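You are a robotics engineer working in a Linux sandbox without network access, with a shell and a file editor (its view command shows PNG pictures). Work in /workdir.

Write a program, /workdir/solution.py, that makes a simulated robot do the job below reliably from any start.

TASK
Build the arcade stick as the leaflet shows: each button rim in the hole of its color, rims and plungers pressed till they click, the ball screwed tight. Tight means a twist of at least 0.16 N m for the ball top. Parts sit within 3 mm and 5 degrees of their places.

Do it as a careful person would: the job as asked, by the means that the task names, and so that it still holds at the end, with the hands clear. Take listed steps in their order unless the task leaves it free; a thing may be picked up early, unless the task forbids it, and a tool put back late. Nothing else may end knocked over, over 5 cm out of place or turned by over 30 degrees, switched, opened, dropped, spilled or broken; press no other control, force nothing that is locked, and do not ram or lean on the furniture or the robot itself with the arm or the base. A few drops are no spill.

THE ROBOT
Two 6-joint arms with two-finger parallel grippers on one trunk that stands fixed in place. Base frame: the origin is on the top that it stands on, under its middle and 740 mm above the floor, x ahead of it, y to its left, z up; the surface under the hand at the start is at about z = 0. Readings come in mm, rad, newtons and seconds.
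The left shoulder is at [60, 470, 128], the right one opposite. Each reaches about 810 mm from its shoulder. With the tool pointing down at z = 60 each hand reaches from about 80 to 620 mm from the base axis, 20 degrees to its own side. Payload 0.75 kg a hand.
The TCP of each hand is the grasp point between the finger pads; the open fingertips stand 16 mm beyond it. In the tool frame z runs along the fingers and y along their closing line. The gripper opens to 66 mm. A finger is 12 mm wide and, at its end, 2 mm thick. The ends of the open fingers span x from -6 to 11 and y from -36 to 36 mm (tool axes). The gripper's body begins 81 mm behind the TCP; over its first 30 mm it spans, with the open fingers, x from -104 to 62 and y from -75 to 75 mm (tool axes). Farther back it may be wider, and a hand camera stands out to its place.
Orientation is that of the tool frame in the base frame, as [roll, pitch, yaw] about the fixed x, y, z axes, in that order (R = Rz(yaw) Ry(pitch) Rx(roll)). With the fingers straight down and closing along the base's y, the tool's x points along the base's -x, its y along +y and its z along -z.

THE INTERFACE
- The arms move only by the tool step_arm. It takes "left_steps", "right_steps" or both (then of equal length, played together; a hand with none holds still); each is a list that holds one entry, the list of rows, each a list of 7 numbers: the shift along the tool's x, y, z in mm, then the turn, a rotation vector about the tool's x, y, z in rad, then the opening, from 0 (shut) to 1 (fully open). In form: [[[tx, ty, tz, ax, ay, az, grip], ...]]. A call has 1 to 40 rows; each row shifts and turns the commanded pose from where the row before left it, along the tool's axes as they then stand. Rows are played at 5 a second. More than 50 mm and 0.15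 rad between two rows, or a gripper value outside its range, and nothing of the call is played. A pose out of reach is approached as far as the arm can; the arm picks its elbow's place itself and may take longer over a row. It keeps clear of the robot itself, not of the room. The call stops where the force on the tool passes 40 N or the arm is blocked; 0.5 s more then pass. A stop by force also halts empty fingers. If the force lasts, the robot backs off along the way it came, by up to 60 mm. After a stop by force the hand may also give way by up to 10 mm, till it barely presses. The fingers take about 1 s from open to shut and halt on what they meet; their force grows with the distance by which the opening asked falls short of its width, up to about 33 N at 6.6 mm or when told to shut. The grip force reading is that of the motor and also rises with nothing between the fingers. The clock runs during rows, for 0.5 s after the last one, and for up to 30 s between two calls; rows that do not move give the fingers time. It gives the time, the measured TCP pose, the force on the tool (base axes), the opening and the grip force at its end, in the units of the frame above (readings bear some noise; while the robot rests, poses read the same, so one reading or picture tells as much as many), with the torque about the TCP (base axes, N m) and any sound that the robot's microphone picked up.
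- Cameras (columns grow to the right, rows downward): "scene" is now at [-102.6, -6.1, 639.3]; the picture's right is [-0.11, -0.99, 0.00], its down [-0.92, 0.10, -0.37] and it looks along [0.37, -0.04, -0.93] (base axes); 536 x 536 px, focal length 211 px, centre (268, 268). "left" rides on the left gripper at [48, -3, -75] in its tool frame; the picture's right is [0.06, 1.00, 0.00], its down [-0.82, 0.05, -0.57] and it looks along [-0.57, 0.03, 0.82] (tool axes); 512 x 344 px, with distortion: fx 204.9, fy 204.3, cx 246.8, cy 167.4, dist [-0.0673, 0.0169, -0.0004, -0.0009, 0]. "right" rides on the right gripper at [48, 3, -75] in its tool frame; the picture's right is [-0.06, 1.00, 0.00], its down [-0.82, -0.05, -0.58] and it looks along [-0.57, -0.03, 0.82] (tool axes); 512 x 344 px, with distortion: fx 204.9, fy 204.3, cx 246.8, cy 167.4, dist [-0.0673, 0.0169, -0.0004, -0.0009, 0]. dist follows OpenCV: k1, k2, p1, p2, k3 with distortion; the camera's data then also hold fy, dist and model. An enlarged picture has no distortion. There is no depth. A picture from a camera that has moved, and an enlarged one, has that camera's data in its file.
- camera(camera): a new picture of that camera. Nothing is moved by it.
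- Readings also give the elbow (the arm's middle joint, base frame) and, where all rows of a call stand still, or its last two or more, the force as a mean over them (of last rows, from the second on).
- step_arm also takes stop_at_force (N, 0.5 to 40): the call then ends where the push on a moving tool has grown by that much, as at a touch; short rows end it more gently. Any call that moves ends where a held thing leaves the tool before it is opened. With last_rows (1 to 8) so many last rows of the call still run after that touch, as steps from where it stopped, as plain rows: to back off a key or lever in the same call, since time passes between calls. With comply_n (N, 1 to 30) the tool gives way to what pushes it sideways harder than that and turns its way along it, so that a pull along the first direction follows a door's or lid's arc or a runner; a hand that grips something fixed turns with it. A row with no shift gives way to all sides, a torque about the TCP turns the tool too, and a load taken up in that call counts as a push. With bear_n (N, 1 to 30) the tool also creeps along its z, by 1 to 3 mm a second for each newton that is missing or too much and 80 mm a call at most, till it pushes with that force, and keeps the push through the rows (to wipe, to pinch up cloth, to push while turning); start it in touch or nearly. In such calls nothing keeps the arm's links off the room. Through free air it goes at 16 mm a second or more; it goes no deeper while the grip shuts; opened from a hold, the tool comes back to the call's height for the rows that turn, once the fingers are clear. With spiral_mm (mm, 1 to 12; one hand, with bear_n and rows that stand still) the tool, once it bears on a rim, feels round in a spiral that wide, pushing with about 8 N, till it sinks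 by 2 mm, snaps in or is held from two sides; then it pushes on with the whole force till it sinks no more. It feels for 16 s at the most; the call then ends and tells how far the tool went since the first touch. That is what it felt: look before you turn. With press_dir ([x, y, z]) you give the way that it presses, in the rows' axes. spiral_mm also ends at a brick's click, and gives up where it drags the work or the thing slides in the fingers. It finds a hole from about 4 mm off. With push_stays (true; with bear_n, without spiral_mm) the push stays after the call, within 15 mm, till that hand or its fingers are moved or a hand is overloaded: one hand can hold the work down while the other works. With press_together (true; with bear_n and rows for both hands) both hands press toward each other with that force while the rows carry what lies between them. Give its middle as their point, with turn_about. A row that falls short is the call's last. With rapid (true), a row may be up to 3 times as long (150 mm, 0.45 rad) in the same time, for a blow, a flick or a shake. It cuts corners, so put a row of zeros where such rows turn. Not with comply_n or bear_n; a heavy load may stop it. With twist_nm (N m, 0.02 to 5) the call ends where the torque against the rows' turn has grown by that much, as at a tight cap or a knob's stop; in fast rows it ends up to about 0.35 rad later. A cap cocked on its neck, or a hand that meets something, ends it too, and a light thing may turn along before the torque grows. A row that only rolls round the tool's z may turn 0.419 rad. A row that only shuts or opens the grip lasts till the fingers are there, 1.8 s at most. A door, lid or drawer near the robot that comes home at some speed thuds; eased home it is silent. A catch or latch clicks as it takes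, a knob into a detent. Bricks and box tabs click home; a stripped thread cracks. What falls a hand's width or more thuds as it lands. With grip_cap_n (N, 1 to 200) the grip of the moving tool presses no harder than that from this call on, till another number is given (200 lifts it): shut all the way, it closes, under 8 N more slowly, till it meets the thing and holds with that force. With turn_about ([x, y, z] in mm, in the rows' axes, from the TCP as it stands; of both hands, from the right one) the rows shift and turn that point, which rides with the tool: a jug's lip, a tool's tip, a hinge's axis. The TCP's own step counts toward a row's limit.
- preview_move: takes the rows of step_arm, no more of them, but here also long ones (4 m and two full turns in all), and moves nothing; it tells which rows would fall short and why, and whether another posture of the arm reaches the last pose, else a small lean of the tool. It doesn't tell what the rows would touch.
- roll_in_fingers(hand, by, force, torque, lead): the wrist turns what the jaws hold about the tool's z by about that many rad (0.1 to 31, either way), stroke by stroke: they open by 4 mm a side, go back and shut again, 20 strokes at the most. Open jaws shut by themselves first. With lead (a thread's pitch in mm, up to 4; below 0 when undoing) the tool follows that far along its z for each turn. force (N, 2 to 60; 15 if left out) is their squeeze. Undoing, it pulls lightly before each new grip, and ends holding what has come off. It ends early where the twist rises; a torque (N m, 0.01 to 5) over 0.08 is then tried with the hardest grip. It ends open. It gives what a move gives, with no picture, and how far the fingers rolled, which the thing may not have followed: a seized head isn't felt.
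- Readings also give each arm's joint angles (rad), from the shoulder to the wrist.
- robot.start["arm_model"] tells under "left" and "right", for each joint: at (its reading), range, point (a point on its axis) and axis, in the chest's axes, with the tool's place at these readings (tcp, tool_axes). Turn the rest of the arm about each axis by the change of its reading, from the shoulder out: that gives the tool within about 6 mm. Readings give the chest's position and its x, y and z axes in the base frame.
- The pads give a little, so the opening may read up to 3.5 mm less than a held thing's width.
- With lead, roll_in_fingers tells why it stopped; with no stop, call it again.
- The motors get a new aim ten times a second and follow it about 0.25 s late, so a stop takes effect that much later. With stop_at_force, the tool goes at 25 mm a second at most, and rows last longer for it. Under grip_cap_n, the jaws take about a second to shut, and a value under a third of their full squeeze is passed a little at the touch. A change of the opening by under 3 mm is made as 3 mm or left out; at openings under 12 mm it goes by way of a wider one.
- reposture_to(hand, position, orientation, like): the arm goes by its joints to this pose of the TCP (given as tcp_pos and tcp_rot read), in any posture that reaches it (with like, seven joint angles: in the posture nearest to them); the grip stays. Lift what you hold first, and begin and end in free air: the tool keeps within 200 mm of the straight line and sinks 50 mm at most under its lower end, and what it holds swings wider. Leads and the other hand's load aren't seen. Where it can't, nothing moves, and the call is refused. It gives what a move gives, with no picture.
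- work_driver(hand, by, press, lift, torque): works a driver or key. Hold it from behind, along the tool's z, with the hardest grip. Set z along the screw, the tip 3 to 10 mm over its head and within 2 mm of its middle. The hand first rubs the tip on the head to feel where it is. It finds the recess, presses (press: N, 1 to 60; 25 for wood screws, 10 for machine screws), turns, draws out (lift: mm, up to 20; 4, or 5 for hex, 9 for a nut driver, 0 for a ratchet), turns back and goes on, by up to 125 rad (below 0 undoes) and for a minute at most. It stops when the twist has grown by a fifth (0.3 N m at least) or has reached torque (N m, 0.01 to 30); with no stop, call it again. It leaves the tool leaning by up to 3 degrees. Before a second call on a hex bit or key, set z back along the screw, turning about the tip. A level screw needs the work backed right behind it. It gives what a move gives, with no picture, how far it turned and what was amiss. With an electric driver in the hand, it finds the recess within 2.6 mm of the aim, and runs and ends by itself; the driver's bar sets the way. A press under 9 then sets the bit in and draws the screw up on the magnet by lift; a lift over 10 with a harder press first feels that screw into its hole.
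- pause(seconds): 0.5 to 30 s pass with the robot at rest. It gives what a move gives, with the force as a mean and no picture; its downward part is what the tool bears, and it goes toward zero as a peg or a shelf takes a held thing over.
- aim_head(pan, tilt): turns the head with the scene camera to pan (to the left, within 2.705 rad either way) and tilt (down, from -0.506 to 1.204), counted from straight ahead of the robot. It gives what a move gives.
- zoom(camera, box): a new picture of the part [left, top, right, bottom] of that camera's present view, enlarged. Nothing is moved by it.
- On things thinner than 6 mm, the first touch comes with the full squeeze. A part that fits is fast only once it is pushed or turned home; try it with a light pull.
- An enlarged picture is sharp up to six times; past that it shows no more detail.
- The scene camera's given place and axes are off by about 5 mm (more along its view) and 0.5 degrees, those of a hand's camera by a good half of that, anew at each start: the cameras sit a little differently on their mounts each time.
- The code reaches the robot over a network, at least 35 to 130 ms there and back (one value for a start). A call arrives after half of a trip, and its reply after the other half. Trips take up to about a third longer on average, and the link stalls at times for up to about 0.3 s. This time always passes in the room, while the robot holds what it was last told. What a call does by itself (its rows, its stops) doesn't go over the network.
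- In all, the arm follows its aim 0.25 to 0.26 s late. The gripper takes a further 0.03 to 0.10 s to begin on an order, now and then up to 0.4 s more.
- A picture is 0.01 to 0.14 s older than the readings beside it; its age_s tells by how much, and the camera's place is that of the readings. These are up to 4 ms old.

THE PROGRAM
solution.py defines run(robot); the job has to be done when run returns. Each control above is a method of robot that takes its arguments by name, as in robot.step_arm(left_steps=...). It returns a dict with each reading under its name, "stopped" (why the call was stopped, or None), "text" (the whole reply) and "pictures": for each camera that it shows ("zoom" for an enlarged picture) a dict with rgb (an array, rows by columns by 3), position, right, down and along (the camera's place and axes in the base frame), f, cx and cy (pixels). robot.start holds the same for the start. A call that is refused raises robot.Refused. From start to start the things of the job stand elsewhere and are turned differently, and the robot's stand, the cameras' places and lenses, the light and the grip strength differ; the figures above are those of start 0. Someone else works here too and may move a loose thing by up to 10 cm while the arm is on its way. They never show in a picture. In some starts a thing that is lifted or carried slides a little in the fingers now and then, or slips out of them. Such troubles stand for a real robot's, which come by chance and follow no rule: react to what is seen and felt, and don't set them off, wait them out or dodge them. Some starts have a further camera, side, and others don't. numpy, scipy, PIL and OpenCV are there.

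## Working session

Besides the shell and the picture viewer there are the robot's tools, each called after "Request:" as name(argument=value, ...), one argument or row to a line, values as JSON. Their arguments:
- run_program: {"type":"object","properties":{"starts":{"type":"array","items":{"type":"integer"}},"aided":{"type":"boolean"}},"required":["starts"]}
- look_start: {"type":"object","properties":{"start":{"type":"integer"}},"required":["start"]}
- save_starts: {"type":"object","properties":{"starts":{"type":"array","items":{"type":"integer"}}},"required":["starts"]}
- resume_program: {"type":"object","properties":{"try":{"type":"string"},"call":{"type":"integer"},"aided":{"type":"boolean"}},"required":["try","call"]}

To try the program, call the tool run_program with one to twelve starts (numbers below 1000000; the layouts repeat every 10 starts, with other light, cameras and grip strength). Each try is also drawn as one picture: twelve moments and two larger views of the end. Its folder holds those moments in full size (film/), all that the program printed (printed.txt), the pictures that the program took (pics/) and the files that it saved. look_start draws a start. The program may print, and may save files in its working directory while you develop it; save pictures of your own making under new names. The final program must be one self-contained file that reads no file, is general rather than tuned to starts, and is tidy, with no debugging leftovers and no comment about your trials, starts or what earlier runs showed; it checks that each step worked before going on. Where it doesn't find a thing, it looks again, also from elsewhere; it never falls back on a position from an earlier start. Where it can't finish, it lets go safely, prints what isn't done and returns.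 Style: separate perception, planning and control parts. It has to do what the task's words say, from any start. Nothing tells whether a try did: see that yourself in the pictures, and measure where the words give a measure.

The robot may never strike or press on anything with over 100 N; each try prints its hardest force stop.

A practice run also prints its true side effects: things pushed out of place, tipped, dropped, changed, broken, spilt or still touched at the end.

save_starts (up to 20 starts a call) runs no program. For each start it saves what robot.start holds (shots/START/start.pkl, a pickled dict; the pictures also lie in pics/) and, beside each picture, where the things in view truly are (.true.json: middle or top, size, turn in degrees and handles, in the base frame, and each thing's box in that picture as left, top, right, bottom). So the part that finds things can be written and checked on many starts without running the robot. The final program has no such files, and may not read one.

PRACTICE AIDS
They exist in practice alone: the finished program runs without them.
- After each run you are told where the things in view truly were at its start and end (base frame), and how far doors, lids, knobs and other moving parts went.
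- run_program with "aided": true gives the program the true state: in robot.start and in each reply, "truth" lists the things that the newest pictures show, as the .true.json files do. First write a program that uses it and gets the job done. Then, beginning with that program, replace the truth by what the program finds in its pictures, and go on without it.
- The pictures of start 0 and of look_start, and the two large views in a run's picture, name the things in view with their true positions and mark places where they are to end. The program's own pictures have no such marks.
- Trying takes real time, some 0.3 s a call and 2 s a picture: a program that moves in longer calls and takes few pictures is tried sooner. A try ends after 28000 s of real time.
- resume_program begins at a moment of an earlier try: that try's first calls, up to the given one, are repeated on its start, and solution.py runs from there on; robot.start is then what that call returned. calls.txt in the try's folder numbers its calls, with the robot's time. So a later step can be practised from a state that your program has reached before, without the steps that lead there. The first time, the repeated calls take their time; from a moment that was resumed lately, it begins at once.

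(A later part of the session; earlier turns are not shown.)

```bash
cd /workdir && cat src/k_arm.py src/l_room.py src/m_plan.py
```

```text
# ----------------------------------------------------------------------------------------------
# Planning
# ----------------------------------------------------------------------------------------------

def facing(yaw, lean=0.0):
    """Tool axes: fingers down, the camera looking toward yaw; lean tips the fingers that way."""
    return turn(UP * yaw) @ turn([0, -lean, 0]) @ np.diag([-1.0, 1, -1])


def tools_at(point, local, yaws, leans):
    """For all these yaws and leans, the poses that put a point of the tool's frame on a point."""
    turned = [facing(yaw, lean) for lean in leans for yaw in yaws]
    return np.array([pose(point - axes @ local, axes) for axes in turned])


def raised(tools, height):
    return pose(UP * height) @ tools


def angle_about(axis, first, second):
    return np.arctan2(np.sum(np.cross(first, second) * axis, -1), np.sum(first * second, -1))


class Arm:
    """An arm's geometry, and how its true pose differs from its readings.

    The errors are six joint offsets, the camera's shift and turn, the base's shift and tilt."""

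    SPREAD = np.r_[[0.03] * 3, [0.06] * 3, [3.5] * 3, [0.006] * 3, 15, 15, 1, [0.005] * 2]
    STIFFNESS = 1000 * np.array([500, 500, 500, 120, 120, 120])   # N mm for each rad

    def __init__(self, start, side):
        model = start["arm_model"][side]
        joints = np.array([*(model["point"][k] for k in (1, 3, 5)), model["tcp"]])
        self.links = np.linalg.norm(np.diff(joints, axis=0), axis=1)
        self.shoulder = joints[0] + start["chest position"]
        self.mount = inverse(read_tool(start, side)) @ View(start["pictures"][side]).camera
        self.errors = np.zeros(len(self.SPREAD))
        self.shunned = []   # poses that did not work out, each with a reach and a cost

    @property
    def base(self):
        return nudge(pose(self.shoulder), np.r_[self.errors[12:], 0]) @ pose(-self.shoulder)

    @property
    def foot(self):
        return apply(self.base, self.shoulder) * [1, 1, 0]

    def joints(self, tools):
        """A point on each of the six joints' axes, and their directions, with the elbow up."""
        upper, fore, hand = self.links
        along = tools[..., :3, 2]
        wrist = tools[..., :3, 3] - hand * along
        span = wrist - self.shoulder
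        stretch = np.linalg.norm(span, axis=-1, keepdims=True)
        out = unit(span * [1, 1, 0])
        rise = np.arcsin(span[..., 2:] / stretch) + np.arccos(
            np.clip((upper ** 2 + stretch ** 2 - fore ** 2) / (2 * upper * stretch), -1, 1))
        elbow = self.shoulder + upper * (np.cos(rise) * out + np.sin(rise) * UP)
        normal, forearm = np.cross(UP, out), unit(wrist - elbow)
        return ([self.shoulder, self.shoulder, elbow, wrist, wrist, wrist],
                [UP, normal, normal, forearm, unit(np.cross(forearm, along)), along])

    def bends(self, tools):
        """Stretch, forearm roll, wrist pitch and wrist roll at these true poses."""
        tools = inverse(self.base) @ tools
        pivots, (_, normal, _, forearm, hinge, along) = self.joints(tools)
        return (np.linalg.norm(pivots[3] - self.shoulder, axis=-1),
                angle_about(forearm, normal, hinge), angle_about(hinge, forearm, along),
                angle_about(along, hinge, tools[..., :3, 1]))

    def usage(self, tools):
        """How near these poses bring a joint to its end: 0 when far from it, 1 when just short."""
        stretch, twist, pitch, roll = self.bends(tools)
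        return np.max([0 * roll, (stretch - 500) / 88, (240 - stretch) / 75, (0.65 - pitch) / 0.37,
                       (pitch - 1.75) / 0.3, (abs(twist) - 0.7) / 1.2, (abs(roll) - 2.45) / 0.4],
                      axis=0)

    def strain(self, tools):
        used = self.usage(tools)
        return np.where(used < 1, 3 * used ** 2, BARRED)

    def dislike(self, tools):
        """The cost of these poses for being like the shunned ones."""
        weights = np.array([60, 60, 60, 1])
        return sum(cost * (np.linalg.norm((tools - tool) * weights, axis=(1, 2)) < reach)
                   for tool, reach, cost in self.shunned)

    def offset(self, tool, offsets):
        for pivot, axis, angle in reversed(list(zip(*self.joints(tool), offsets))):
            spin = turn(axis * angle)
            tool = pose(pivot - spin @ pivot, spin) @ tool
        return tool

    def slopes(self, tool, point):
        """How the turn of each joint shifts a point that rides with the tool, and turns it."""
        return np.transpose([np.r_[np.cross(axis, point - pivot), axis]
                             for pivot, axis in zip(*self.joints(tool))])

    def joint_motion(self, first, last):
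        """How far each joint turns between two poses that lie close together."""
        change = difference(last, first)
        midway = nudge(first, change / 2)
        return np.linalg.lstsq(self.slopes(midway, midway[:3, 3]), change, rcond=1e-5)[0]

    def over(self, goal, height, slant=0.12):
        """A pose above the goal and a little inward, so that shoulder and elbow only sink to it."""
        inward = unit((self.shoulder - goal[:3, 3]) * [1, 1, 0])
        return pose(height * (UP + slant * inward)) @ goal

    def onward(self, tool, goal, swing):
        """The pose nearest to the goal with shoulder and elbow not rising, and the base going on
        with its swing.  The wrist makes up for them, unless that would lean the hand much."""
        weights = np.array([6, 6, 1, 90, 90, 30])
        ways, whole = np.r_[swing, 1, 1, 0, 0, 0], self.joint_motion(tool, goal)
        bounds = np.where(ways > 0.5, -whole, -np.inf), np.where(ways < -0.5, -whole, np.inf)
        fit = lsq_linear(weights[:, None] * self.slopes(goal, apply(goal, [0, 0, 22])), np.zeros(6),
                         bounds, method="bvls")
        return self.offset(goal, fit.x) if np.linalg.norm(fit.fun) < 2.6 else goal

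    def lags(self, reading, ways):
        """How far the soft joints stay behind their aims, when they move these ways (-1 to 1)."""
        reach = np.linalg.norm((self.joints(reading)[0][3] - self.shoulder)[:2])
        sag = np.array([0, 0.58 - reach / 245, -0.42, 0, 0, 0])
        friction = np.array([0.17, 0.05 + reach / 400, 0.42, 0.15, 0.22, 0.15])
        return np.radians(sag + ways * friction)

    def pressing(self, command, point, force):
        """The command, led on so far that a point of the tool presses down with this force more."""
        levers = -self.slopes(command, apply(command, point))[2]
        return self.offset(command, force * levers / self.STIFFNESS)

    def true(self, reading):
        return self.base @ self.offset(reading, self.errors[:6])

    def reading_for(self, tool):
        return self.offset(inverse(self.base) @ tool, -self.errors[:6])

    def camera(self, tool):
        return tool @ pose(self.errors[6:9], turn(self.errors[9:12])) @ self.mount

    def calibrate(self, case, sightings):
        """Fits the errors to sightings of the case's circles; gives each one's typical miss."""
        def misses(errors):
            self.errors = errors
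            return [circle_misses(inverse(case) @ self.camera(self.true(reading)), rays, owners)
                    for reading, rays, owners in sightings]

        for soft in (20.0, 2.0, 0.3):
            self.errors = robust_fit(lambda errors: np.concatenate(misses(errors)), self.errors,
                                     self.SPREAD, soft, 1.8)
        return [float(np.median(np.abs(each))) for each in misses(self.errors)]


PINCH = np.array([4.0, 0.0, 12.0])   # where the ends of the pads hold a part, in the tool's frame
TIPS = np.array([4.0, 0.0, 16.0])


def box_points(low, high, step):
    spans = [np.linspace(a, b, int((b - a) / step) + 2) for a, b in zip(low, high)]
    return np.stack(np.meshgrid(*spans), -1).reshape(-1, 3)


def finger_points(gap):
    """Points on the fingers when they stand this far apart, in the tool's frame."""
    points = []
    for back in (0, 4, 8, 14, 20, 28, 36, 46, 58, 70, 85):
        near, far = 9 + 0.19 * back, -1 - 0.38 * back
        thick, thin = 2 + min(0.47 * back, 26), 2 + 0.11 * back
        for x, y in ((near, 0), (near, thick), (far, thin), ((near + far) / 2, (thick + thin) / 2)):
            points += [(x, sign * (gap / 2 + y), 16 - back) for sign in (-1, 1)]
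    return np.array(points)


BODY_POINTS = np.vstack([box_points((-45, -75, -125), (40, 75, -81), 28),
                         box_points((-104, -25, -111), (-60, 25, -81), 28),
                         box_points((-115, -25, -160), (-115, 25, -111), 28),
                         box_points((-35, -35, -235), (35, 35, -160), 45),
                         [(x, y, z) for x, z in ((65, -63), (78, -82), (48, -75), (60, -120))
                          for y in (-24, 0, 24)]])


CLOSE = ((2, -2), (4, -2), (8, -2))
CLEAR = ((6, 4), (16, 9), (30, 20))
WIDE = ((8, 12), (20, 24), (34, 34))


def glide(first, last, step=30.0, long_way=False):
    """Poses on the straight way to the last one, turning about the vertical as asked."""
    spin = wrap(azimuth(last[:3, 1]) - azimuth(first[:3, 1]))
    spin -= long_way * np.copysign(2 * np.pi, spin)
    tip = turn_vector(first[:3, :3].T @ turn(-UP * spin) @ last[:3, :3])
    shift = last[:3, 3] - first[:3, 3]
    count = int(max(np.linalg.norm(shift) / step, np.linalg.norm([spin, *tip]) / 0.115)) + 1
    return [pose(first[:3, 3] + share * shift,
                 turn(UP * spin * share) @ first[:3, :3] @ turn(tip * share))
            for share in np.arange(1, count + 1) / count]


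def leg(arm, first, last, pivot):
    """The way to a pose on which a point of the tool's axis goes straight.  The hand turns that
    way round which spares the wrist its end."""
    def way(long_way):
        tools = glide(first @ pose(pivot * UP), last @ pose(pivot * UP), long_way=long_way)
        return [tool @ pose(-pivot * UP) for tool in tools]

    short = way(False)
    leap = np.abs(np.diff(arm.bends(np.array([first, *short]))[3])).max()
    return short if leap < np.pi else way(True)


def plan_routes(arm, room, local, first, last):
    """The few best of several ways between two poses, the cheapest first."""
    inward = -np.sign(arm.foot[1])
    lowest = max(first[2, 3], last[2, 3])
    ways = [[first, last]]
    for height in [lowest] + [z for z in (110, 140, 175, 220) if z > lowest + 10]:
        vias = [pose(arm.foot + 310 * heading(bearing) + UP * height, facing(bearing))
                for bearing in (0.3 * inward, 0.8 * inward)]
        ways += [[first, via, last] for via in vias]
        for slant in (0.1, 0.9):
            start, end = (arm.over(tool, height - tool[2, 3], slant) for tool in (first, last))
            ways += [[first, start, *via, end, last] for via in ([], vias[:1], vias[1:])]
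    routes = [np.array([tool for a, b in zip(way, way[1:]) if np.abs(a - b).max() > 1e-6
                        for tool in leg(arm, a, b, pivot) + [b]] or [last])
              for pivot in (0, -arm.links[2]) for way in ways]

    def cost(tools):
        used = arm.usage(tools)
        excess = max(used.max() - max(1.05, arm.usage(first) + 0.02), 0)
        return np.sum(0.6 * used ** 2 + room.crowding(tools, local, WIDE) + 0.3) + BARRED * excess

    costs = np.array([cost(route) for route in routes])
    return [routes[k] for k in np.argsort(costs)[:8] if costs[k] < costs.min() + 20]


YAWS = np.arange(24) * np.pi / 12
LEANS = np.radians(np.arange(-172.5, 181, 7.5))
HOVER = 52.0
SPARE = 16.0   # by so much the open fingers stand wider than a part
BALL_GRIP = np.array([0.0, 0.0, 7.0])
OPEN_HAND = np.vstack([BODY_POINTS, finger_points(66)])


def in_sight(distance):
    """A point of the tool's frame that the camera sees well, at this distance."""
    return np.array([48, 0, -75]) + distance * np.array([-0.24, 0, 0.97])


def calibration_poses(arm, room, case, count):
    """Poses that look at the case from postures as unlike as can be, in order of wrist roll."""
    tools = np.concatenate([tools_at(case[:3, 3], in_sight(distance), YAWS,
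                                     (-0.5, -0.25, 0.05, 0.35, 0.6)) for distance in (190, 260)])
    tools = tools[arm.strain(tools) + room.crowding(tools, OPEN_HAND, ((38, 35),)) < 2.0]
    if len(tools) < count:
        return tools
    traits = np.column_stack(arm.bends(tools)) / [110, 0.4, 0.4, 1.2]
    chosen = [int(np.argmax(traits[:, 3]))]
    while len(chosen) < count:
        apart = np.linalg.norm(traits[:, None] - traits[chosen], axis=2).min(axis=1)
        chosen.append(int(np.argmax(apart)))
    return tools[sorted(chosen, key=lambda k: traits[k, 3])]


def search_points(bench):
    """A coarse grid over the table and the case's top, where parts may lie."""
    points = PLACES[110:440:15, 130:680:15].reshape(-1, 3)
    return points + UP * (10 + CASE_TOP * bench.on_case(points))[:, None]


def lookouts(arm, lens, room, blinds, points):
    """Poses to search from, and for each one the points that its camera has a good view of."""
    spots = [np.array([x, y, 10.0]) for x in range(40, 601, 70) for y in range(-480, 481, 80)]
    tools = np.concatenate([tools_at(spot, in_sight(255), YAWS[::3], (-0.15, 0.25))
                            for spot in spots if np.linalg.norm(spot - arm.foot) < 620])
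    tools = tools[arm.strain(tools) < 2.2]
    tools = tools[room.crowding(tools, OPEN_HAND, ((36, 35),)) == 0]
    corners = points[:, None] + circle(26, 0, 6)
    sights = []
    for tool in tools:
        lens.camera = arm.camera(tool)
        rays = lens.camera[:3, 3] - points
        clear = [blinds.gaps(points + share * rays, 0) > 0 for share in (0.06, 0.15, 0.4)]
        sights.append(lens.sees(lens.project(corners)).all(axis=1) & np.all(clear, axis=0)
                      & (unit(rays)[:, 2] > 0.7))
    return tools, np.array(sights).reshape(len(tools), len(points))


@lru_cache(None)
def grips(kind):
    """Poses of the tool in a part's frame, by lean and yaw.

    An upright hand holds the ball on the wrist's axis, so that it can turn it."""
    if kind is BALL:
        return np.array([tools_at(UP * BALL_CENTRE, [3, 0, 9] if lean else BALL_GRIP, YAWS, [lean])
                         for lean in LEANS])
    rows = []
    for lean in LEANS:
        corner = 4 * abs(np.cos(lean)) + 5 * abs(np.sin(lean))
        height = kind.hold + corner if abs(lean) < 1.8 else kind.height - 10 - corner
        rows.append(tools_at(UP * height, PINCH, YAWS, [lean]))
    return np.array(rows)


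def opening_for(kind, spare=SPARE):
    return 2 * kind.radius + spare


@dataclass
class Move:
    """One arm takes a part with one of its grips, and brings it to a goal with another yaw."""
    part: Part
    arm: Arm
    pick: np.ndarray
    place: np.ndarray
    goal: Part
    cost: float
    final: bool = False
    spare: float = SPARE


class Planner:
    """Weighs the ways of taking hold of a part: by the joints' strain, the room around, the lean
    of the hand, and how low that brings its camera."""

    STOPOVER = 9.0

    def __init__(self, arms, bench, without=None):
        self.arms, self.bench = arms, bench
        self.room = bench.room(arms, without)
        self.clutter = bench.clutter()

    def costs(self, arm, tools, gap, hover=HOVER):
        costs = np.full(tools.shape[:-2], BARRED)
        usable = (tools[..., 2, 2] < -0.5) & (abs(tools[..., 2, 1]) < 0.14)
        costs[usable] = np.maximum(arm.strain(tools[usable]),
                                   arm.strain(raised(tools[usable], hover)))
        usable = costs < BARRED
        if usable.any():
            tools = tools[usable]
            for local, margins in ((finger_points(gap), CLOSE), (BODY_POINTS, CLEAR)):
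                costs[usable] += self.room.crowding(tools, local, margins)
                costs[usable] += np.minimum(self.clutter.crowding(tools, local, margins) / 2, 10)
            costs[usable] += 11.5 * (1 + tools[:, 2, 2]) + 12 * ramp(-tools[:, 2, 0], 0.55, 0.87)
            costs[usable] += arm.dislike(tools)
        return costs

    def grip_costs(self, part, spare=SPARE, hover=HOVER):
        """The cost of each grip of a part, by arm, lean and yaw."""
        tools, gap = part.frame @ grips(part.kind), opening_for(part.kind, spare)
        return np.array([self.costs(arm, tools, gap, hover) for arm in self.arms])

    def stopovers(self, part, goal, lying):
        """Ways of setting a part down on the table in between, each with a cost of its detour."""
        def detour(spot):
            return (np.linalg.norm(spot - part.middle) + np.linalg.norm(spot - goal.middle)) / 250

        poses = stances(part.kind, 0.0)[:1]
        if lying and part.kind not in (BALL, COVER):
            poses += [Part(part.kind, along_axis(UP * part.kind.radius, heading(yaw)))
                      for yaw in YAWS[::3]]
        return [(Part(part.kind, pose(spot) @ each.frame), self.STOPOVER + detour(spot))
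                for spot in sorted(self.bench.free_spots(), key=detour)[:90] for each in poses]

    def next_move(self, part, step, spare):
        """The first move of the cheapest chain that brings the part to the step's place.

        To take it, the fingers open wider than it is by spare."""
        goal = self.bench.seated(step, step.drop)
        ways = [part, part.flipped()] if part.kind.either_way and part.frame[2, 2] < 0.5 else [part]
        starts = np.array([self.grip_costs(way, spare) for way in ways])
        first = starts.min(axis=(0, 3))
        stops, tolls = [goal], np.zeros(1)
        tables = [self.grip_costs(goal, 8, step.entry - step.drop + 40)]
        if part.kind is BALL:
            tables[0][:, LEANS != 0] = BARRED
        if (first + tables[0].min(axis=2)).min() > first.min() + self.STOPOVER + 4:
            more = self.stopovers(part, goal, part.frame[2, 2] < 0.9)
            stops, tolls = stops + [stop for stop, _ in more], np.array([0] + [t for _, t in more])
            tables += [self.grip_costs(stop) for stop in stops[1:]]
        best = np.array(tables).min(axis=3)
        onward = np.r_[0, np.full(len(stops) - 1, np.inf)]
        for _ in range(3):
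            after = (best + onward[:, None, None]).min(axis=0)
            onward[1:] = tolls[1:] + (best[1:] + after).min(axis=(1, 2), initial=np.inf)
        totals = first + best + onward[:, None, None]
        if totals.min() >= BARRED:
            return None
        stop, arm, lean = np.unravel_index(np.argmin(totals), totals.shape)
        way, yaw = np.unravel_index(np.argmin(starts[:, arm, lean]), (len(ways), len(YAWS)))
        pick = ways[way].frame @ grips(part.kind)[lean, yaw]
        places = stops[stop].frame @ grips(part.kind)[lean]
        rolls = self.arms[arm].bends(np.array([pick, *places]))[3]
        handy = -1.5 if part.kind is BALL and stop == 0 else rolls[0]
        place = places[np.argmin(tables[stop][arm, lean] + 0.2 * abs(rolls[1:] - handy))]
        part.frame = ways[way].frame
        return Move(part, self.arms[arm], pick, place, stops[stop], totals.min(), stop == 0, spare)

    def putting_down(self, arm, held, tool):
        """A move that sets a held part on the table nearby, upright if the grip allows it."""
        part, options = Part(held.kind, tool @ held.frame), []
        for stop, toll in self.stopovers(part, part, True):
            tools = np.array([stop.frame @ pose(axes=turn(UP * yaw)) for yaw in YAWS])
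            tools = tools @ inverse(held.frame)
            costs = self.costs(arm, tools, opening_for(held.kind)) + toll - 5 * stop.frame[2, 2]
            options.append(Move(part, arm, tool, tools[np.argmin(costs)], stop, costs.min()))
        return min((move for move in options if move.cost < BARRED), key=lambda move: move.cost,
                   default=None)

    def ball_grip(self, ball):
        """The arm and the upright pose in which its hand can best turn the ball on the shaft."""
        tools = ball.frame @ grips(BALL)[LEANS == 0][0]
        costs = [self.costs(arm, tools, opening_for(BALL, 12))
                 + 0.2 * abs(arm.bends(tools)[3] + 1.5) for arm in self.arms]
        return self.cheapest(costs, tools)

    def cheapest(self, costs, tools):
        arm, k = np.unravel_index(np.argmin(costs), np.shape(costs))
        return (self.arms[arm], tools[k]) if np.min(costs) < BARRED else (None, None)

    def roll_range(self, arm, tool, gap):
        """The least and the greatest angle to which the wrist can roll from this pose."""
        now = arm.bends(tool)[3]
        ends = []
        for end in (-2.5, 2.5):
            angles = np.linspace(now, end, 30)
            tools = np.array([tool @ pose(axes=turn(UP * (angle - now))) for angle in angles])
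            free = np.cumprod(self.costs(arm, tools, gap, 20) < BARRED).sum()
            ends.append(angles[max(free - 1, 0)])
        return ends

    def fingertip_press(self, top, gap, last_arm, near):
        """The arm and the pose in which its fingertips, this far apart, press best on a point."""
        tools = np.concatenate([tools_at(top, TIPS + [4 * np.clip(lean / 0.15, -1, 1), 0, 0], YAWS,
                                         [lean]) for lean in LEANS[abs(LEANS) < 0.7]])
        costs = [self.costs(arm, tools, gap, 30) + 2 * arm.strain(tools)
                 + (0.5 * abs(arm.bends(tools)[3] - arm.bends(near)[3]) if arm is last_arm else 4)
                 for arm in self.arms]
        return self.cheapest(costs, tools)
```

```bash
cd /workdir && cat src/p_hand.py src/q_scout.py
```

```text
# ----------------------------------------------------------------------------------------------
# Control
# ----------------------------------------------------------------------------------------------

class Trouble(Exception):
    """A step did not work."""


class CaseLost(Trouble):
    """The case is not where it was."""


class Stuck(Exception):
    """Trying again would not help."""


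class Hand:
    """Moves one arm to true poses, and takes pictures with its camera."""

    SPAN = 66.0

    def __init__(self, robot, side):
        self.robot, self.side = robot, side
        self.arm = Arm(robot.start, side)
        self.lens = View(robot.start["pictures"][side])
        self.hide_fingers(self.lens, read_tool(robot.start, side), self.SPAN)
        self.gap, self.snaps = self.SPAN, 0
        self.note(robot.start)
        self.command, self.adrift = self.reading, True
        self.ways = np.zeros(6)   # the way in which each joint is being led
        self.trim = np.zeros(6)   # by how much more each joint lags than the arm's model tells
        self.held = None          # the part in the fingers, in the tool's frame

    def note(self, reply):
        self.reply = reply
        self.reading = read_tool(reply, self.side)
        self.width = reply[self.side + "_gripper_width"]
        self.force = np.array(reply[self.side + "_ft_force"], float)
        self.angles = list(reply[self.side + "_joint angles"])
        self.twist = -self.reading[:3, 2] @ reply[self.side + "_ft_torque"]
        self.listen(reply)

    def listen(self, reply):
        self.snaps += "snap" in reply["text"].partition("heard")[2]

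    @property
    def tool(self):
        return self.arm.true(self.reading)

    @property
    def wrist(self):
        return self.arm.bends(self.tool)[3]

    @property
    def load(self):
        return Part(self.held.kind, self.tool @ self.held.frame)

    def carrying(self, goal, near):
        """The pose, near the given one, that brings the held part to the goal."""
        axes = turn_onto(near[:3, :3] @ self.held.frame[:3, 2], goal.frame[:3, 2]) @ near[:3, :3]
        return pose(goal.frame[:3, 3] - axes @ self.held.frame[:3, 3], axes)

    def steps(self, aims):
        """The argument that leads the command through these poses."""
        steps = [inverse(last) @ aim for last, aim in zip([self.command, *aims], aims)]
        return {self.side + "_steps": [[
            [*step[:3, 3].tolist(), *turn_vector(step[:3, :3]).tolist(), self.gap / self.SPAN]
            for step in steps]]}

    def play(self, aims, **options):
        """Leads the command through these poses; tells if it got to the end."""
        for at in range(0, len(aims), 40):
            some = aims[at:at + 40]
            self.note(self.robot.step_arm(**self.steps(some), **options))
            self.command = some[-1]
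            if self.reply["stopped"] or "short by" in self.reply["text"]:
                self.lose_track()
                return False
        return True

    def lose_track(self):
        self.command, self.adrift, self.trim = self.reading, True, np.zeros(6)

    def anchor(self):
        """In free air: makes the robot's commanded pose and the one kept here the same again."""
        if self.adrift:
            angles = Rotation.from_matrix(self.command[:3, :3]).as_euler("xyz")
            with suppress(self.robot.Refused):
                self.note(self.robot.reposture_to(
                    hand=self.side, position=self.command[:3, 3].tolist(),
                    orientation=angles.tolist(), like=self.angles))
                self.adrift = False

    def command_for(self, reading):
        return self.arm.offset(reading, self.arm.lags(reading, self.ways) + self.trim)

    def lead(self, tools, bias=0):
        """The commands that lead the joints through these poses, each by as much as it will lag.

        Joints that turn back first take up their slack.  A bias keeps one leaning that way."""
        last, aims = self.reading, [self.command]
        for k, tool in enumerate(tools):
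            reading, before = self.arm.reading_for(tool), self.ways
            self.ways = np.clip(before + bias + self.arm.joint_motion(last, reading) / 0.001, -1, 1)
            turned = np.abs(self.ways - before) > 0.9
            self.trim = self.trim * ~turned
            for each in [last] * int(k == 0 and turned[:3].any()) + [reading]:
                aims += glide(aims[-1], self.command_for(each), 45)
            last = reading
        return aims[1:]

    def follow(self, tools):
        self.trim = np.zeros(6)
        return self.play(self.lead(tools))

    def can_follow(self, tools):
        """Whether the robot, which keeps clear of itself, would go through these poses."""
        aims = copy(self).lead(tools)
        reply = self.robot.preview_move(**self.steps(aims[::-(len(aims) // 40 + 1)][::-1]))
        self.listen(reply)
        return "fall short" not in reply["text"]

    def creep(self, goal, touching=False):
        """One short move.  What the arm falls short by goes into the trim for the next one."""
        aim = self.arm.onward(self.reading, self.arm.reading_for(goal), self.ways[0])
        bias = 100 * self.ways if touching else np.array([0, 2, 2, 0, 0, 0])
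        if not self.play(self.lead(glide(self.tool, self.arm.true(aim), 7), bias)):
            return False
        gains = np.array([0.3, 0.3, 1, 0.2, 0.2, 0.2]) if touching else 0.6
        short = gains * difference(aim, self.reading)
        self.trim = self.trim + self.arm.joint_motion(self.reading, nudge(self.reading, short))
        return True

    def approach(self, goal, heights):
        """Comes down to the goal in stages, each of which makes the next one more exact."""
        for height in heights:
            if not self.creep(self.arm.over(goal, height)):
                raise Trouble("the hand was stopped on its way down")

    def sink(self, goal, give, stride=2.5):
        """Goes down in small steps: to the goal, till something snaps, till the force is at its
        limit, or till the command lies by `give` beyond what holds the hand up.  Gives the rest."""
        beyond, snaps = 0.0, self.snaps
        for _ in range(45):
            rest = self.tool[2, 3] - goal[2, 3]
            if rest < 0.7 or self.snaps > snaps or beyond > give:
                break
            aim = raised(goal, max(rest - stride, 0))
            if not self.creep(aim, touching=beyond > 2):
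                break
            beyond = max(beyond + self.tool[2, 3] - aim[2, 3] - 0.3, 0)
        return self.tool[2, 3] - goal[2, 3]

    def push(self, stride):
        """Presses ever harder on what the fingertips touch, till it snaps or the force is high."""
        start, snaps = self.command, self.snaps
        for force in range(10, 70, stride):
            self.play([self.arm.pressing(start, TIPS, force)])
            if self.snaps > snaps or self.adrift or np.linalg.norm(self.force) > 32 + stride:
                break

    def relax(self):
        """Takes the push off what the hand touches, and lets the joints' friction hold it."""
        self.ways, self.trim = np.zeros(6), np.zeros(6)
        if not self.adrift:
            self.play(glide(self.command, self.command_for(self.reading), 20))

    def rise(self, height):
        return self.follow(glide(self.tool, raised(self.tool, height), 10))

    def set_gap(self, gap, relax=True):
        if relax:
            self.relax()
        self.gap = float(np.clip(gap, 0, self.SPAN))
        self.play([self.command])

    def holds(self, kind):
        return abs(self.width - 2 * kind.radius + 2) < 3.5

    def roll(self, by, pace=0.4, **options):
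        """Turns the wrist alone; tells if it got to the end."""
        angles = np.linspace(0, by, int(abs(by) / pace) + 2)[1:]
        return self.play([self.command @ pose(axes=turn(UP * a)) for a in angles], **options)

    def tighten(self):
        """Turns on in small steps; tells if the twist is reached and stays."""
        for _ in range(30):
            before = self.twist
            self.roll(0.04 if before < TWIST else 0.01)
            if min(before, self.twist) > TWIST:
                return True
        return False

    @staticmethod
    def hide_fingers(view, tool, gap):
        points = finger_points(gap)
        for finger in (points[points[:, 1] > 0], points[points[:, 1] < 0]):
            view.hidden |= view.mask(view.silhouette(apply(tool, finger)), view.focal[0] / 80)

    def look(self, points=None):
        """An enlarged picture that takes in these points, or the whole view."""
        self.lens.camera = self.arm.camera(self.tool)
        reply = self.robot.zoom(camera=self.side, box=box_around(self.lens, points))
        self.listen(reply)
        view = View(reply["pictures"]["zoom"])
        view.reading = view.camera @ inverse(self.arm.mount)
        view.camera = self.arm.camera(self.arm.true(view.reading))
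        self.hide_fingers(view, self.arm.true(view.reading), max(self.width, 0.1))
        return view

    def look_at(self, point, radius):
        return self.look(point + radius * np.vstack([np.eye(3), -np.eye(3)]))


class Scout:
    """Takes the hands around the table, and finds out with their cameras what is where."""

    def __init__(self, robot):
        self.robot = robot
        self.hands = [Hand(robot, side) for side in ("left", "right")]
        self.arms = [hand.arm for hand in self.hands]
        self.bench = None

    @property
    def snaps(self):
        return sum(hand.snaps for hand in self.hands)

    def room(self):
        return self.bench.room(self.arms)

    @staticmethod
    def berth(hand):
        return pose(hand.arm.foot + [290, 0, 200], facing(0))

    def park(self, hand):
        if np.linalg.norm(hand.tool[:3, 3] - self.berth(hand)[:3, 3]) > 40:
            self.move(hand, self.berth(hand))

    def make_way(self, hand):
        self.park(self.hands[1 - self.hands.index(hand)])

    def routes(self, hand, goal):
        hand.anchor()
        local = [BODY_POINTS, finger_points(max(hand.gap, hand.width))]
        local += [hand.held.points[::3]] if hand.held else []
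        return plan_routes(hand.arm, self.room(), np.vstack(local), hand.tool, goal)

    def move(self, hand, goal):
        routes = self.routes(hand, goal)
        if not hand.follow(next(filter(hand.can_follow, routes), routes[0])):
            raise Trouble(f"the {hand.side} hand did not get to its goal")

    def travel(self, hand, goal):
        """Moves a hand through free air, with the other one out of its way."""
        self.make_way(hand)
        self.move(hand, goal)

    def reaches(self, hand, tool):
        """Whether the robot would let a hand come down to a pose, and a little farther inward."""
        self.make_way(hand)
        hover = hand.arm.over(tool, HOVER)
        down = [tool, *(hand.arm.over(each, 1, slant=4) for each in (tool, hover))]
        return any(hand.can_follow([*route, *down]) for route in self.routes(hand, hover)[:3])

    def spot_case(self):
        """Roughly where the case stands, as the head sees it with both hands out of the way."""
        reply = self.robot.camera(camera="scene")
        self.hands[0].listen(reply)
        view = View(reply["pictures"]["scene"])
        return search_case(view, (270, 0), 260, np.radians(np.arange(0, 360, 2)))[0]

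    def sight_case(self, hand, tool, case, margin):
        """A view of the whole case, its pose in that view, and whether the two fit well."""
        self.travel(hand, tool)
        hand.play([hand.command] * 2)
        view = hand.look(case_corners(case, margin))
        yaws = azimuth(case[:3, 0]) + np.radians(np.arange(-10, 11, 2))
        seen, _ = search_case(view, case[:2, 3], 60, yaws)
        seen, count = fit_case(view, seen, [15] * 3 + [0.08] * 3, (6, 5, 4, 3, 2, 1.5, 1, 1))
        return view, seen, count > 120

    def calibrate(self, hand):
        """Looks at the case from several postures, and fits the arm's errors to what it sees."""
        case, sightings, misses = self.bench.case, [], []
        hand.arm.errors = 0 * hand.arm.errors
        for tool in calibration_poses(hand.arm, self.room(), case, 8):
            view, seen, good = self.sight_case(hand, tool, case, 10 if len(sightings) < 2 else -10)
            if good:
                pixels, owners = trace_circles(view, seen, 1.0)
                sightings.append((view.reading, view.rays(pixels) @ view.camera[:3, :3], owners))
                misses = hand.arm.calibrate(case, sightings)
        if len(misses) < 4 or max(misses) > 0.6:
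            raise Trouble(f"the {hand.side} hand's views of the case do not agree")

    def get_bearings(self):
        """Finds the case, and calibrates both arms on it."""
        if self.bench:
            self.clear_view()
        self.bench = Bench(self.spot_case())
        for hand in self.hands:
            self.calibrate(hand)
        if self.case_has_moved():
            raise Trouble("the case was moved")

    def clear_view(self):
        for hand in self.hands:
            self.park(hand)

    def case_has_moved(self):
        """Whether the head sees the case elsewhere than it is thought to be; then notes where."""
        self.clear_view()
        case = self.spot_case()
        moved = np.abs(case_corners(case) - case_corners(self.bench.case)).max() > 12
        if moved:
            self.bench.case = case
        return moved

    def refind_case(self):
        """Looks for the case anew: with the head, then with a hand."""
        self.case_has_moved()
        case = self.bench.case
        for hand in sorted(self.hands, key=lambda hand: abs(hand.arm.foot[1] - case[1, 3])):
            for tool in calibration_poses(hand.arm, self.room(), case, 3):
                _, seen, good = self.sight_case(hand, tool, case, 10)
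                if good:
                    return self.bench.move_case(seen)
        raise Trouble("the case was not found")

    def scan(self, hand, colors):
        """One look around: a closer look at each patch that may be a part, and the bare table."""
        view = hand.look()
        for color in colors:
            for point in self.bench.suspects(view, color):
                kinds = [kind for kind in KINDS if kind.color == color]
                part = recognize(hand.look_at(point, 34), kinds, point, 0.0)
                if part:
                    self.bench.add(part)
        self.bench.take_in(view)

    def search(self, weigh, found, least):
        """Looks around from the poses that show most of what is still wanted, till found() or till
        no pose shows as much as `least`.  weigh(points) tells how much each is wanted at first."""
        points, room = search_points(self.bench), self.room()
        blinds = self.bench.room(self.arms, guess=False)
        wanted = weigh(points)
        options = [(hand, *lookouts(hand.arm, hand.lens, room, blinds, points))
                   for hand in self.hands]
        last = self.hands[1]
        while not found():
            choices = []
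            for hand, tools, sights in options:
                away = np.linalg.norm(tools[:, :3, 3] - hand.tool[:3, 3], axis=1)
                worth = (sights @ wanted) / (1 + away / 900 + 0.7 * (hand is not last))
                k = np.argmax(worth)
                choices.append((worth[k], hand, tools[k], sights[k]))
            worth, last, tool, sight = max(choices, key=lambda choice: choice[0])
            if worth < least:
                return False
            wanted = np.where(sight, 0.08 * wanted, wanted)
            last.gap = last.SPAN
            self.travel(last, tool)
            last.play([last.command])
            missing = {kind.color for kind in self.bench.missing()}
            self.scan(last, [color for color in SEARCH_ORDER if color in missing])
        return True

    def hunt(self, kind, near):
        """Looks for a part that is not known, beginning around the place where it may be.

        If that fails, it may have been mistaken for another: then all are looked for anew."""
        def weigh(points):
            return 0.02 + np.exp(-np.sum((points - near)[:, :2] ** 2, axis=1) / 130 ** 2)

        if not self.search(weigh, lambda: kind not in self.bench.missing(), 0.05):
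            self.bench.loose = []
            self.search(weigh, lambda: not self.bench.missing(), 0.05)

    def see_case(self, hand, point, radius):
        """A close view around a point, and the case in it.  The bench follows where that moves."""
        view = hand.look_at(point, radius)
        if hand.held:
            view.hidden |= view.mask(view.silhouette(hand.load.points))
        spread = (3, 3, 1.5, 0.008, 0.008, 0.02)
        case, count = fit_case(view, self.bench.case, spread, (4.5, 3, 2, 1))
        if count < np.clip(0.42 * count_in_sight(view, case), 14, 70):
            raise CaseLost("the case is not where it was")
        self.bench.move_case(case)
        return view, case

    def survey(self):
        bench = self.bench
        self.search(lambda points: 1.0 - bench.on_case(points), lambda: False, 9)
        bench.place_leaflet()
        self.search(lambda points: 1.0 - bench.on_case(points) - 0.9 * bench.is_bare(points),
                    lambda: not bench.missing(), 0.5)
```

```bash
cd /workdir && cat ed.py build.sh devrun.py mk.py t_r4.py; ls runs | tail -30
```

```text
def sub(f,a,b,n=1):
    f='/workdir/src/'+f if '/' not in f else f
    s=open(f).read(); assert a in s,(f,a); assert n==0 or s.count(a)==1,(f,a,s.count(a)); open(f,'w').write(s.replace(a,b))
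def between(f,a,b,new):
    f='/workdir/src/'+f if '/' not in f else f
    s=open(f).read(); i=s.index(a); j=len(s) if b is None else s.index(b,i+1); open(f,'w').write(s[:i]+new+s[j:])
#!/bin/bash
cd /workdir; cat src/[a-z]_*.py > core.py
"""Dev harness: logging, drawing and state saving around core.py"""
import sys, os, pickle, time, traceback
import core
from core import *
from dev import extra
np.set_printoptions(suppress=True,precision=1,linewidth=170)
DEG=np.array([1,1,1,57.3,57.3,57.3])
PREV=1
class R:
    def __init__(s,robot,n=0): s.r=robot; s.n=n; s.start=robot.start; s.Refused=robot.Refused; s.t=0
    def __getattr__(s,name):
        fn=getattr(s.r,name)
        def g(**kw):
            try: r=fn(**kw)
            except s.Refused as e: print('REFUSED',name,e); raise
            if name=='preview_move':
                s.n+=PREV
                if 'fall short' in r['text']: print(f'  [{s.n}] PREVIEW',r['text'][:140])
                return r
            s.n+=1; s.t=r.get('time',s.t); x=extra(r) if name!='zoom' else ('heard' in r['text'] and r['text'][-80:])
            if x and name!='reposture_to' or r.get('stopped'): print(f'  [{s.n}] {name}:',r.get('stopped') or '',x)
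            return r
        return g
ROB=[None]; T0=time.time()
def wrapf(obj,name,after):
    fn=getattr(obj,name)
    def g(*a,**k):
        r=fn(*a,**k); after(r,*a,**k); return r
    setattr(obj,name,g)
def draw(view,part,tag,guess=None):
    im=np.ascontiguousarray(view.rgb.astype(np.uint8)[:,:,::-1])
    for p,c in ((guess,(255,0,255)),(part,(0,255,0))):
        if p is not None:
            for u in view.project(apply(p.frame,outline(view,p.kind,p.frame)[0])): cv2.circle(im,(int(u[0]*4-2),int(u[1]*4-2)),4,c,-1,cv2.LINE_AA,2)
    n=f'v{ROB[0].n:04d}_{tag}'.replace(' ','_'); os.makedirs('v',exist_ok=True); cv2.imwrite(f'v/{n}.jpg',im)
    d=dict(view.__dict__); d['steps']={}; d['rgb']=view.rgb.astype(np.uint8)
    pickle.dump((d,[(p.kind.name,p.frame) if p is not None else None for p in (part,guess)]),open(f'v/{n}.pkl','wb'))
def hook():
    def idf(r,view,hull,kinds,level):
        p,sc=r; print(f'  [{ROB[0].n}] identify',kinds[0].color,'->',p and p.kind.name,round(sc,2),p and p.middle,p and p.frame[:3,2]); draw(view,p,'id_'+kinds[0].color)
    wrapf(core,'identify',idf)
    def cal(r,s,case,sight):
        if len(sight)>=7: e=s.errors; print('  cal',np.round(r,2).tolist(),np.degrees(e[:6]),e[6:9],e[12:15],np.degrees(e[15:]).round(2).tolist())
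    wrapf(Arm,'calibrate',cal)
    fp=core.fit_part
    def fit_part(view,part,freedom,reach):
        r=fp(view,part,freedom,reach); who=sys._getframe(1).f_code.co_name
        if who not in ('identify',):
            T=view.camera; print(f'  [{ROB[0].n}] {who} fit',part.kind.name,round(r[1],2),'moved',difference(r[0].frame,part.frame)*DEG,'mid',r[0].middle); draw(view,r[0],who,part)
        return r
    core.fit_part=fit_part
    def fc(r,view,guess,*a,**k):
        if a[0][0]<10: print(f'  [{ROB[0].n}] case',r[1],'of',count_in_sight(view,r[0]),'moved',difference(r[0],guess)*DEG)
    wrapf(core,'fit_case',fc)
    def ch(m,s,step): print(f'== [{ROB[0].n}] t={ROB[0].t:.0f}/{time.time()-T0:.0f}',step,'from',m.part.middle,m.part.frame[:3,2],'arm',s.scout.arms.index(m.arm),'final' if m.final else f'via {m.goal.middle} {m.goal.frame[:3,2]}','cost',round(m.cost,1),'pick z',m.pick[:3,2].round(2).tolist(),'place z',m.place[:3,2].round(2).tolist())
    wrapf(Job,'choose',ch)
    wrapf(Job,'see_placed',lambda r,s,h,st:print(f'  [{ROB[0].n}] PLACED',st,r[1] and round(r[1],1)))
    wrapf(Hand,'roll',lambda r,h,by,*a,**k:print(f'   [{ROB[0].n}] roll',round(by,2),r,round(h.wrist,2),'twist',round(h.twist,2),h.tool[:3,3]))
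    wrapf(Job,'do',lambda r,s,st:save(s,str(st)))
    wrapf(Scout,'survey',lambda r,s:(save(s,'survey'),bmap(s.bench),print('MISSING',[k.name for k in s.bench.missing()])))
    wrapf(Job,'see_held',lambda r,s,h:print('   held',h.held.frame[:3,3],(h.held.frame[:3,2]*57.3),'w',h.width))
    wrapf(Hand,'set_gap',lambda r,h,g,**k:print(f'   [{ROB[0].n}] gap',round(g,1),'->',h.width,h.tool[:3,3]))
    wrapf(Hand,'sink',lambda r,h,g,give,**k:print(f'   [{ROB[0].n}] sink rest',round(r,1)))
    fh=Job.free_hands
    def free_hands(s): save(s,'trouble'); fh(s)
    Job.free_hands=free_hands
    pu=Hand.push
    def push(h,stride):
        pl0=h.play; r0=h.reading
        def play(a,**k):
            r=pl0(a,**k); print(f'   [{ROB[0].n}] push',difference(h.reading,r0)*DEG,'F',h.force); return r
        h.play=play
        try: pu(h,stride)
        finally: del h.play
    Hand.push=push
    LOG=open('plays.pkl','wb')
    def pl(r,h,aims,**k): pickle.dump((ROB[0].n,h.side,h.command,h.reading,h.adrift,h.force,np.array(h.reply[h.side+'_joint angles']),len(aims),h.held is not None),LOG); LOG.flush()
    wrapf(Hand,'play',pl)
    wrapf(Hand,'rise',lambda r,h,z:print(f'   [{ROB[0].n}] rise',z,h.tool[:3,3]))
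    wrapf(Scout,'move',lambda r,s,h,g:print(f' [{ROB[0].n}] t={ROB[0].t:.0f}/{time.time()-T0:.0f} move',h.side,g[:3,3],'off',difference(h.tool,g)*DEG))
    wrapf(Hand,'creep',lambda r,h,g,touching=False:print(f'   [{ROB[0].n}] creep{"T"*int(touching)} z={g[2,3]:.1f}',difference(h.tool,g)*DEG,'trim',np.degrees(h.trim[:3]),'F',h.force))
class P(pickle.Pickler):
    def persistent_id(s,o):
        if isinstance(o,R): return 'robot'
        if isinstance(o,Kind): return 'K%d'%KINDS.index(o)
        if isinstance(o,Step): return 'S%d'%STEPS.index(o)
class U(pickle.Unpickler):
    def persistent_load(s,i): return ROB[0] if i=='robot' else (KINDS if i[0]=='K' else STEPS)[int(i[1:])]
def save(job,tag):
    os.makedirs('st',exist_ok=True); P(open(f'st/{ROB[0].n}.pkl','wb')).dump(job); print('SAVED',tag,'at call',ROB[0].n)
def loadjob(f):
    o=U(open(f,'rb')).load()
    if isinstance(o,Scout): job=Job.__new__(Job); job.robot=ROB[0]; job.scout=o; job.last_seen=np.zeros(3); o=job
    o.__dict__.setdefault('placed_by',None); o.__dict__.setdefault('snaps',0); o.__dict__.setdefault('presses',0); o.bench.__dict__.setdefault('useless',[])
    for h in o.scout.hands:
        h.note(h.reply); h.arm.__dict__.setdefault('shunned',[])
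        if not hasattr(h,'ways'): del h.lead; h.ways=np.zeros(6); h.trim=np.zeros(6)
    return o
def loadview(f):
    d,ps=pickle.load(open(f,'rb')); v=View.__new__(View); v.__dict__.update(d); v.rgb=v.rgb.astype(np.float32)
    return v,*[p and Part([k for k in KINDS if k.name==p[0]][0],p[1]) for p in ps]
def begin(robot,n=0):
    sys.stdout=open('out.txt','w',buffering=1); ROB[0]=R(robot,n); hook(); return ROB[0]
def bmap(b,f='map.png'):
    im=np.dstack([b.covered*160,b.bare*160,(b.clutter().map>0)*200]).astype(np.uint8)
    im[b.room().map>0]//=2; im[b.room().map>0]+=80
    cv2.imwrite(f,im[100:475,50:750][::-1,::-1])
def full(robot):
    r=begin(robot,0)
    try: core.run(r)
    except Exception: traceback.print_exc(file=sys.stdout)
    print('END',r.n,r.t,time.time()-T0)
import sys
# mk.py state steps
open('/workdir/solution.py','w').write(f'''import sys; sys.path.insert(0,'/workdir')
from devrun import *
STATE='{sys.argv[1]}'; WHICH={sys.argv[2]}
def run(robot):
    r=begin(robot,int(STATE.split('/')[-1][:-4]))
    try:
        job=loadjob('/workdir/'+STATE)
        for k in WHICH:
            job.do(STEPS[k])
    except Exception: traceback.print_exc(file=sys.stdout)
''')
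from devrun import *
import core,glob
class Fake: start=None; Refused=Exception
ROB[0]=Fake()
for d in sorted(glob.glob('runs/030*')+glob.glob('runs/029*')):
    f=sorted(glob.glob(d+'/st/*.pkl'),key=lambda f:int(f.split('/')[-1][:-4]))[-1]
    job=loadjob(f); pl=job.planner(); ball=job.bench.seated(STEPS[-1],STEPS[-1].drop)
    tools=ball.frame@grips(BALL)[LEANS==0][0]
    print(d,ball.middle)
    for arm in job.scout.arms:
        c=pl.costs(arm,tools,47,20); w=arm.bends(tools)[3]; o=np.argsort(w)
        print('   ',' '.join('%.1f:%s'%(w[k],'X' if c[k]>=1000 else '%.0f'%c[k]) for k in o))
029_start110
029_start111
029_start112
030_start113
030_start114
030_start115
030_start116
030_start117
030_start118
030_start119
030_start120
030_start121
030_start122
031_start0
032_start120
033_start120
034_start120
035_start120
036_start120
037_start123
037_start124
037_start125
037_start126
037_start127
037_start128
037_start129
037_start130
037_start131
037_start132
038_start132
```

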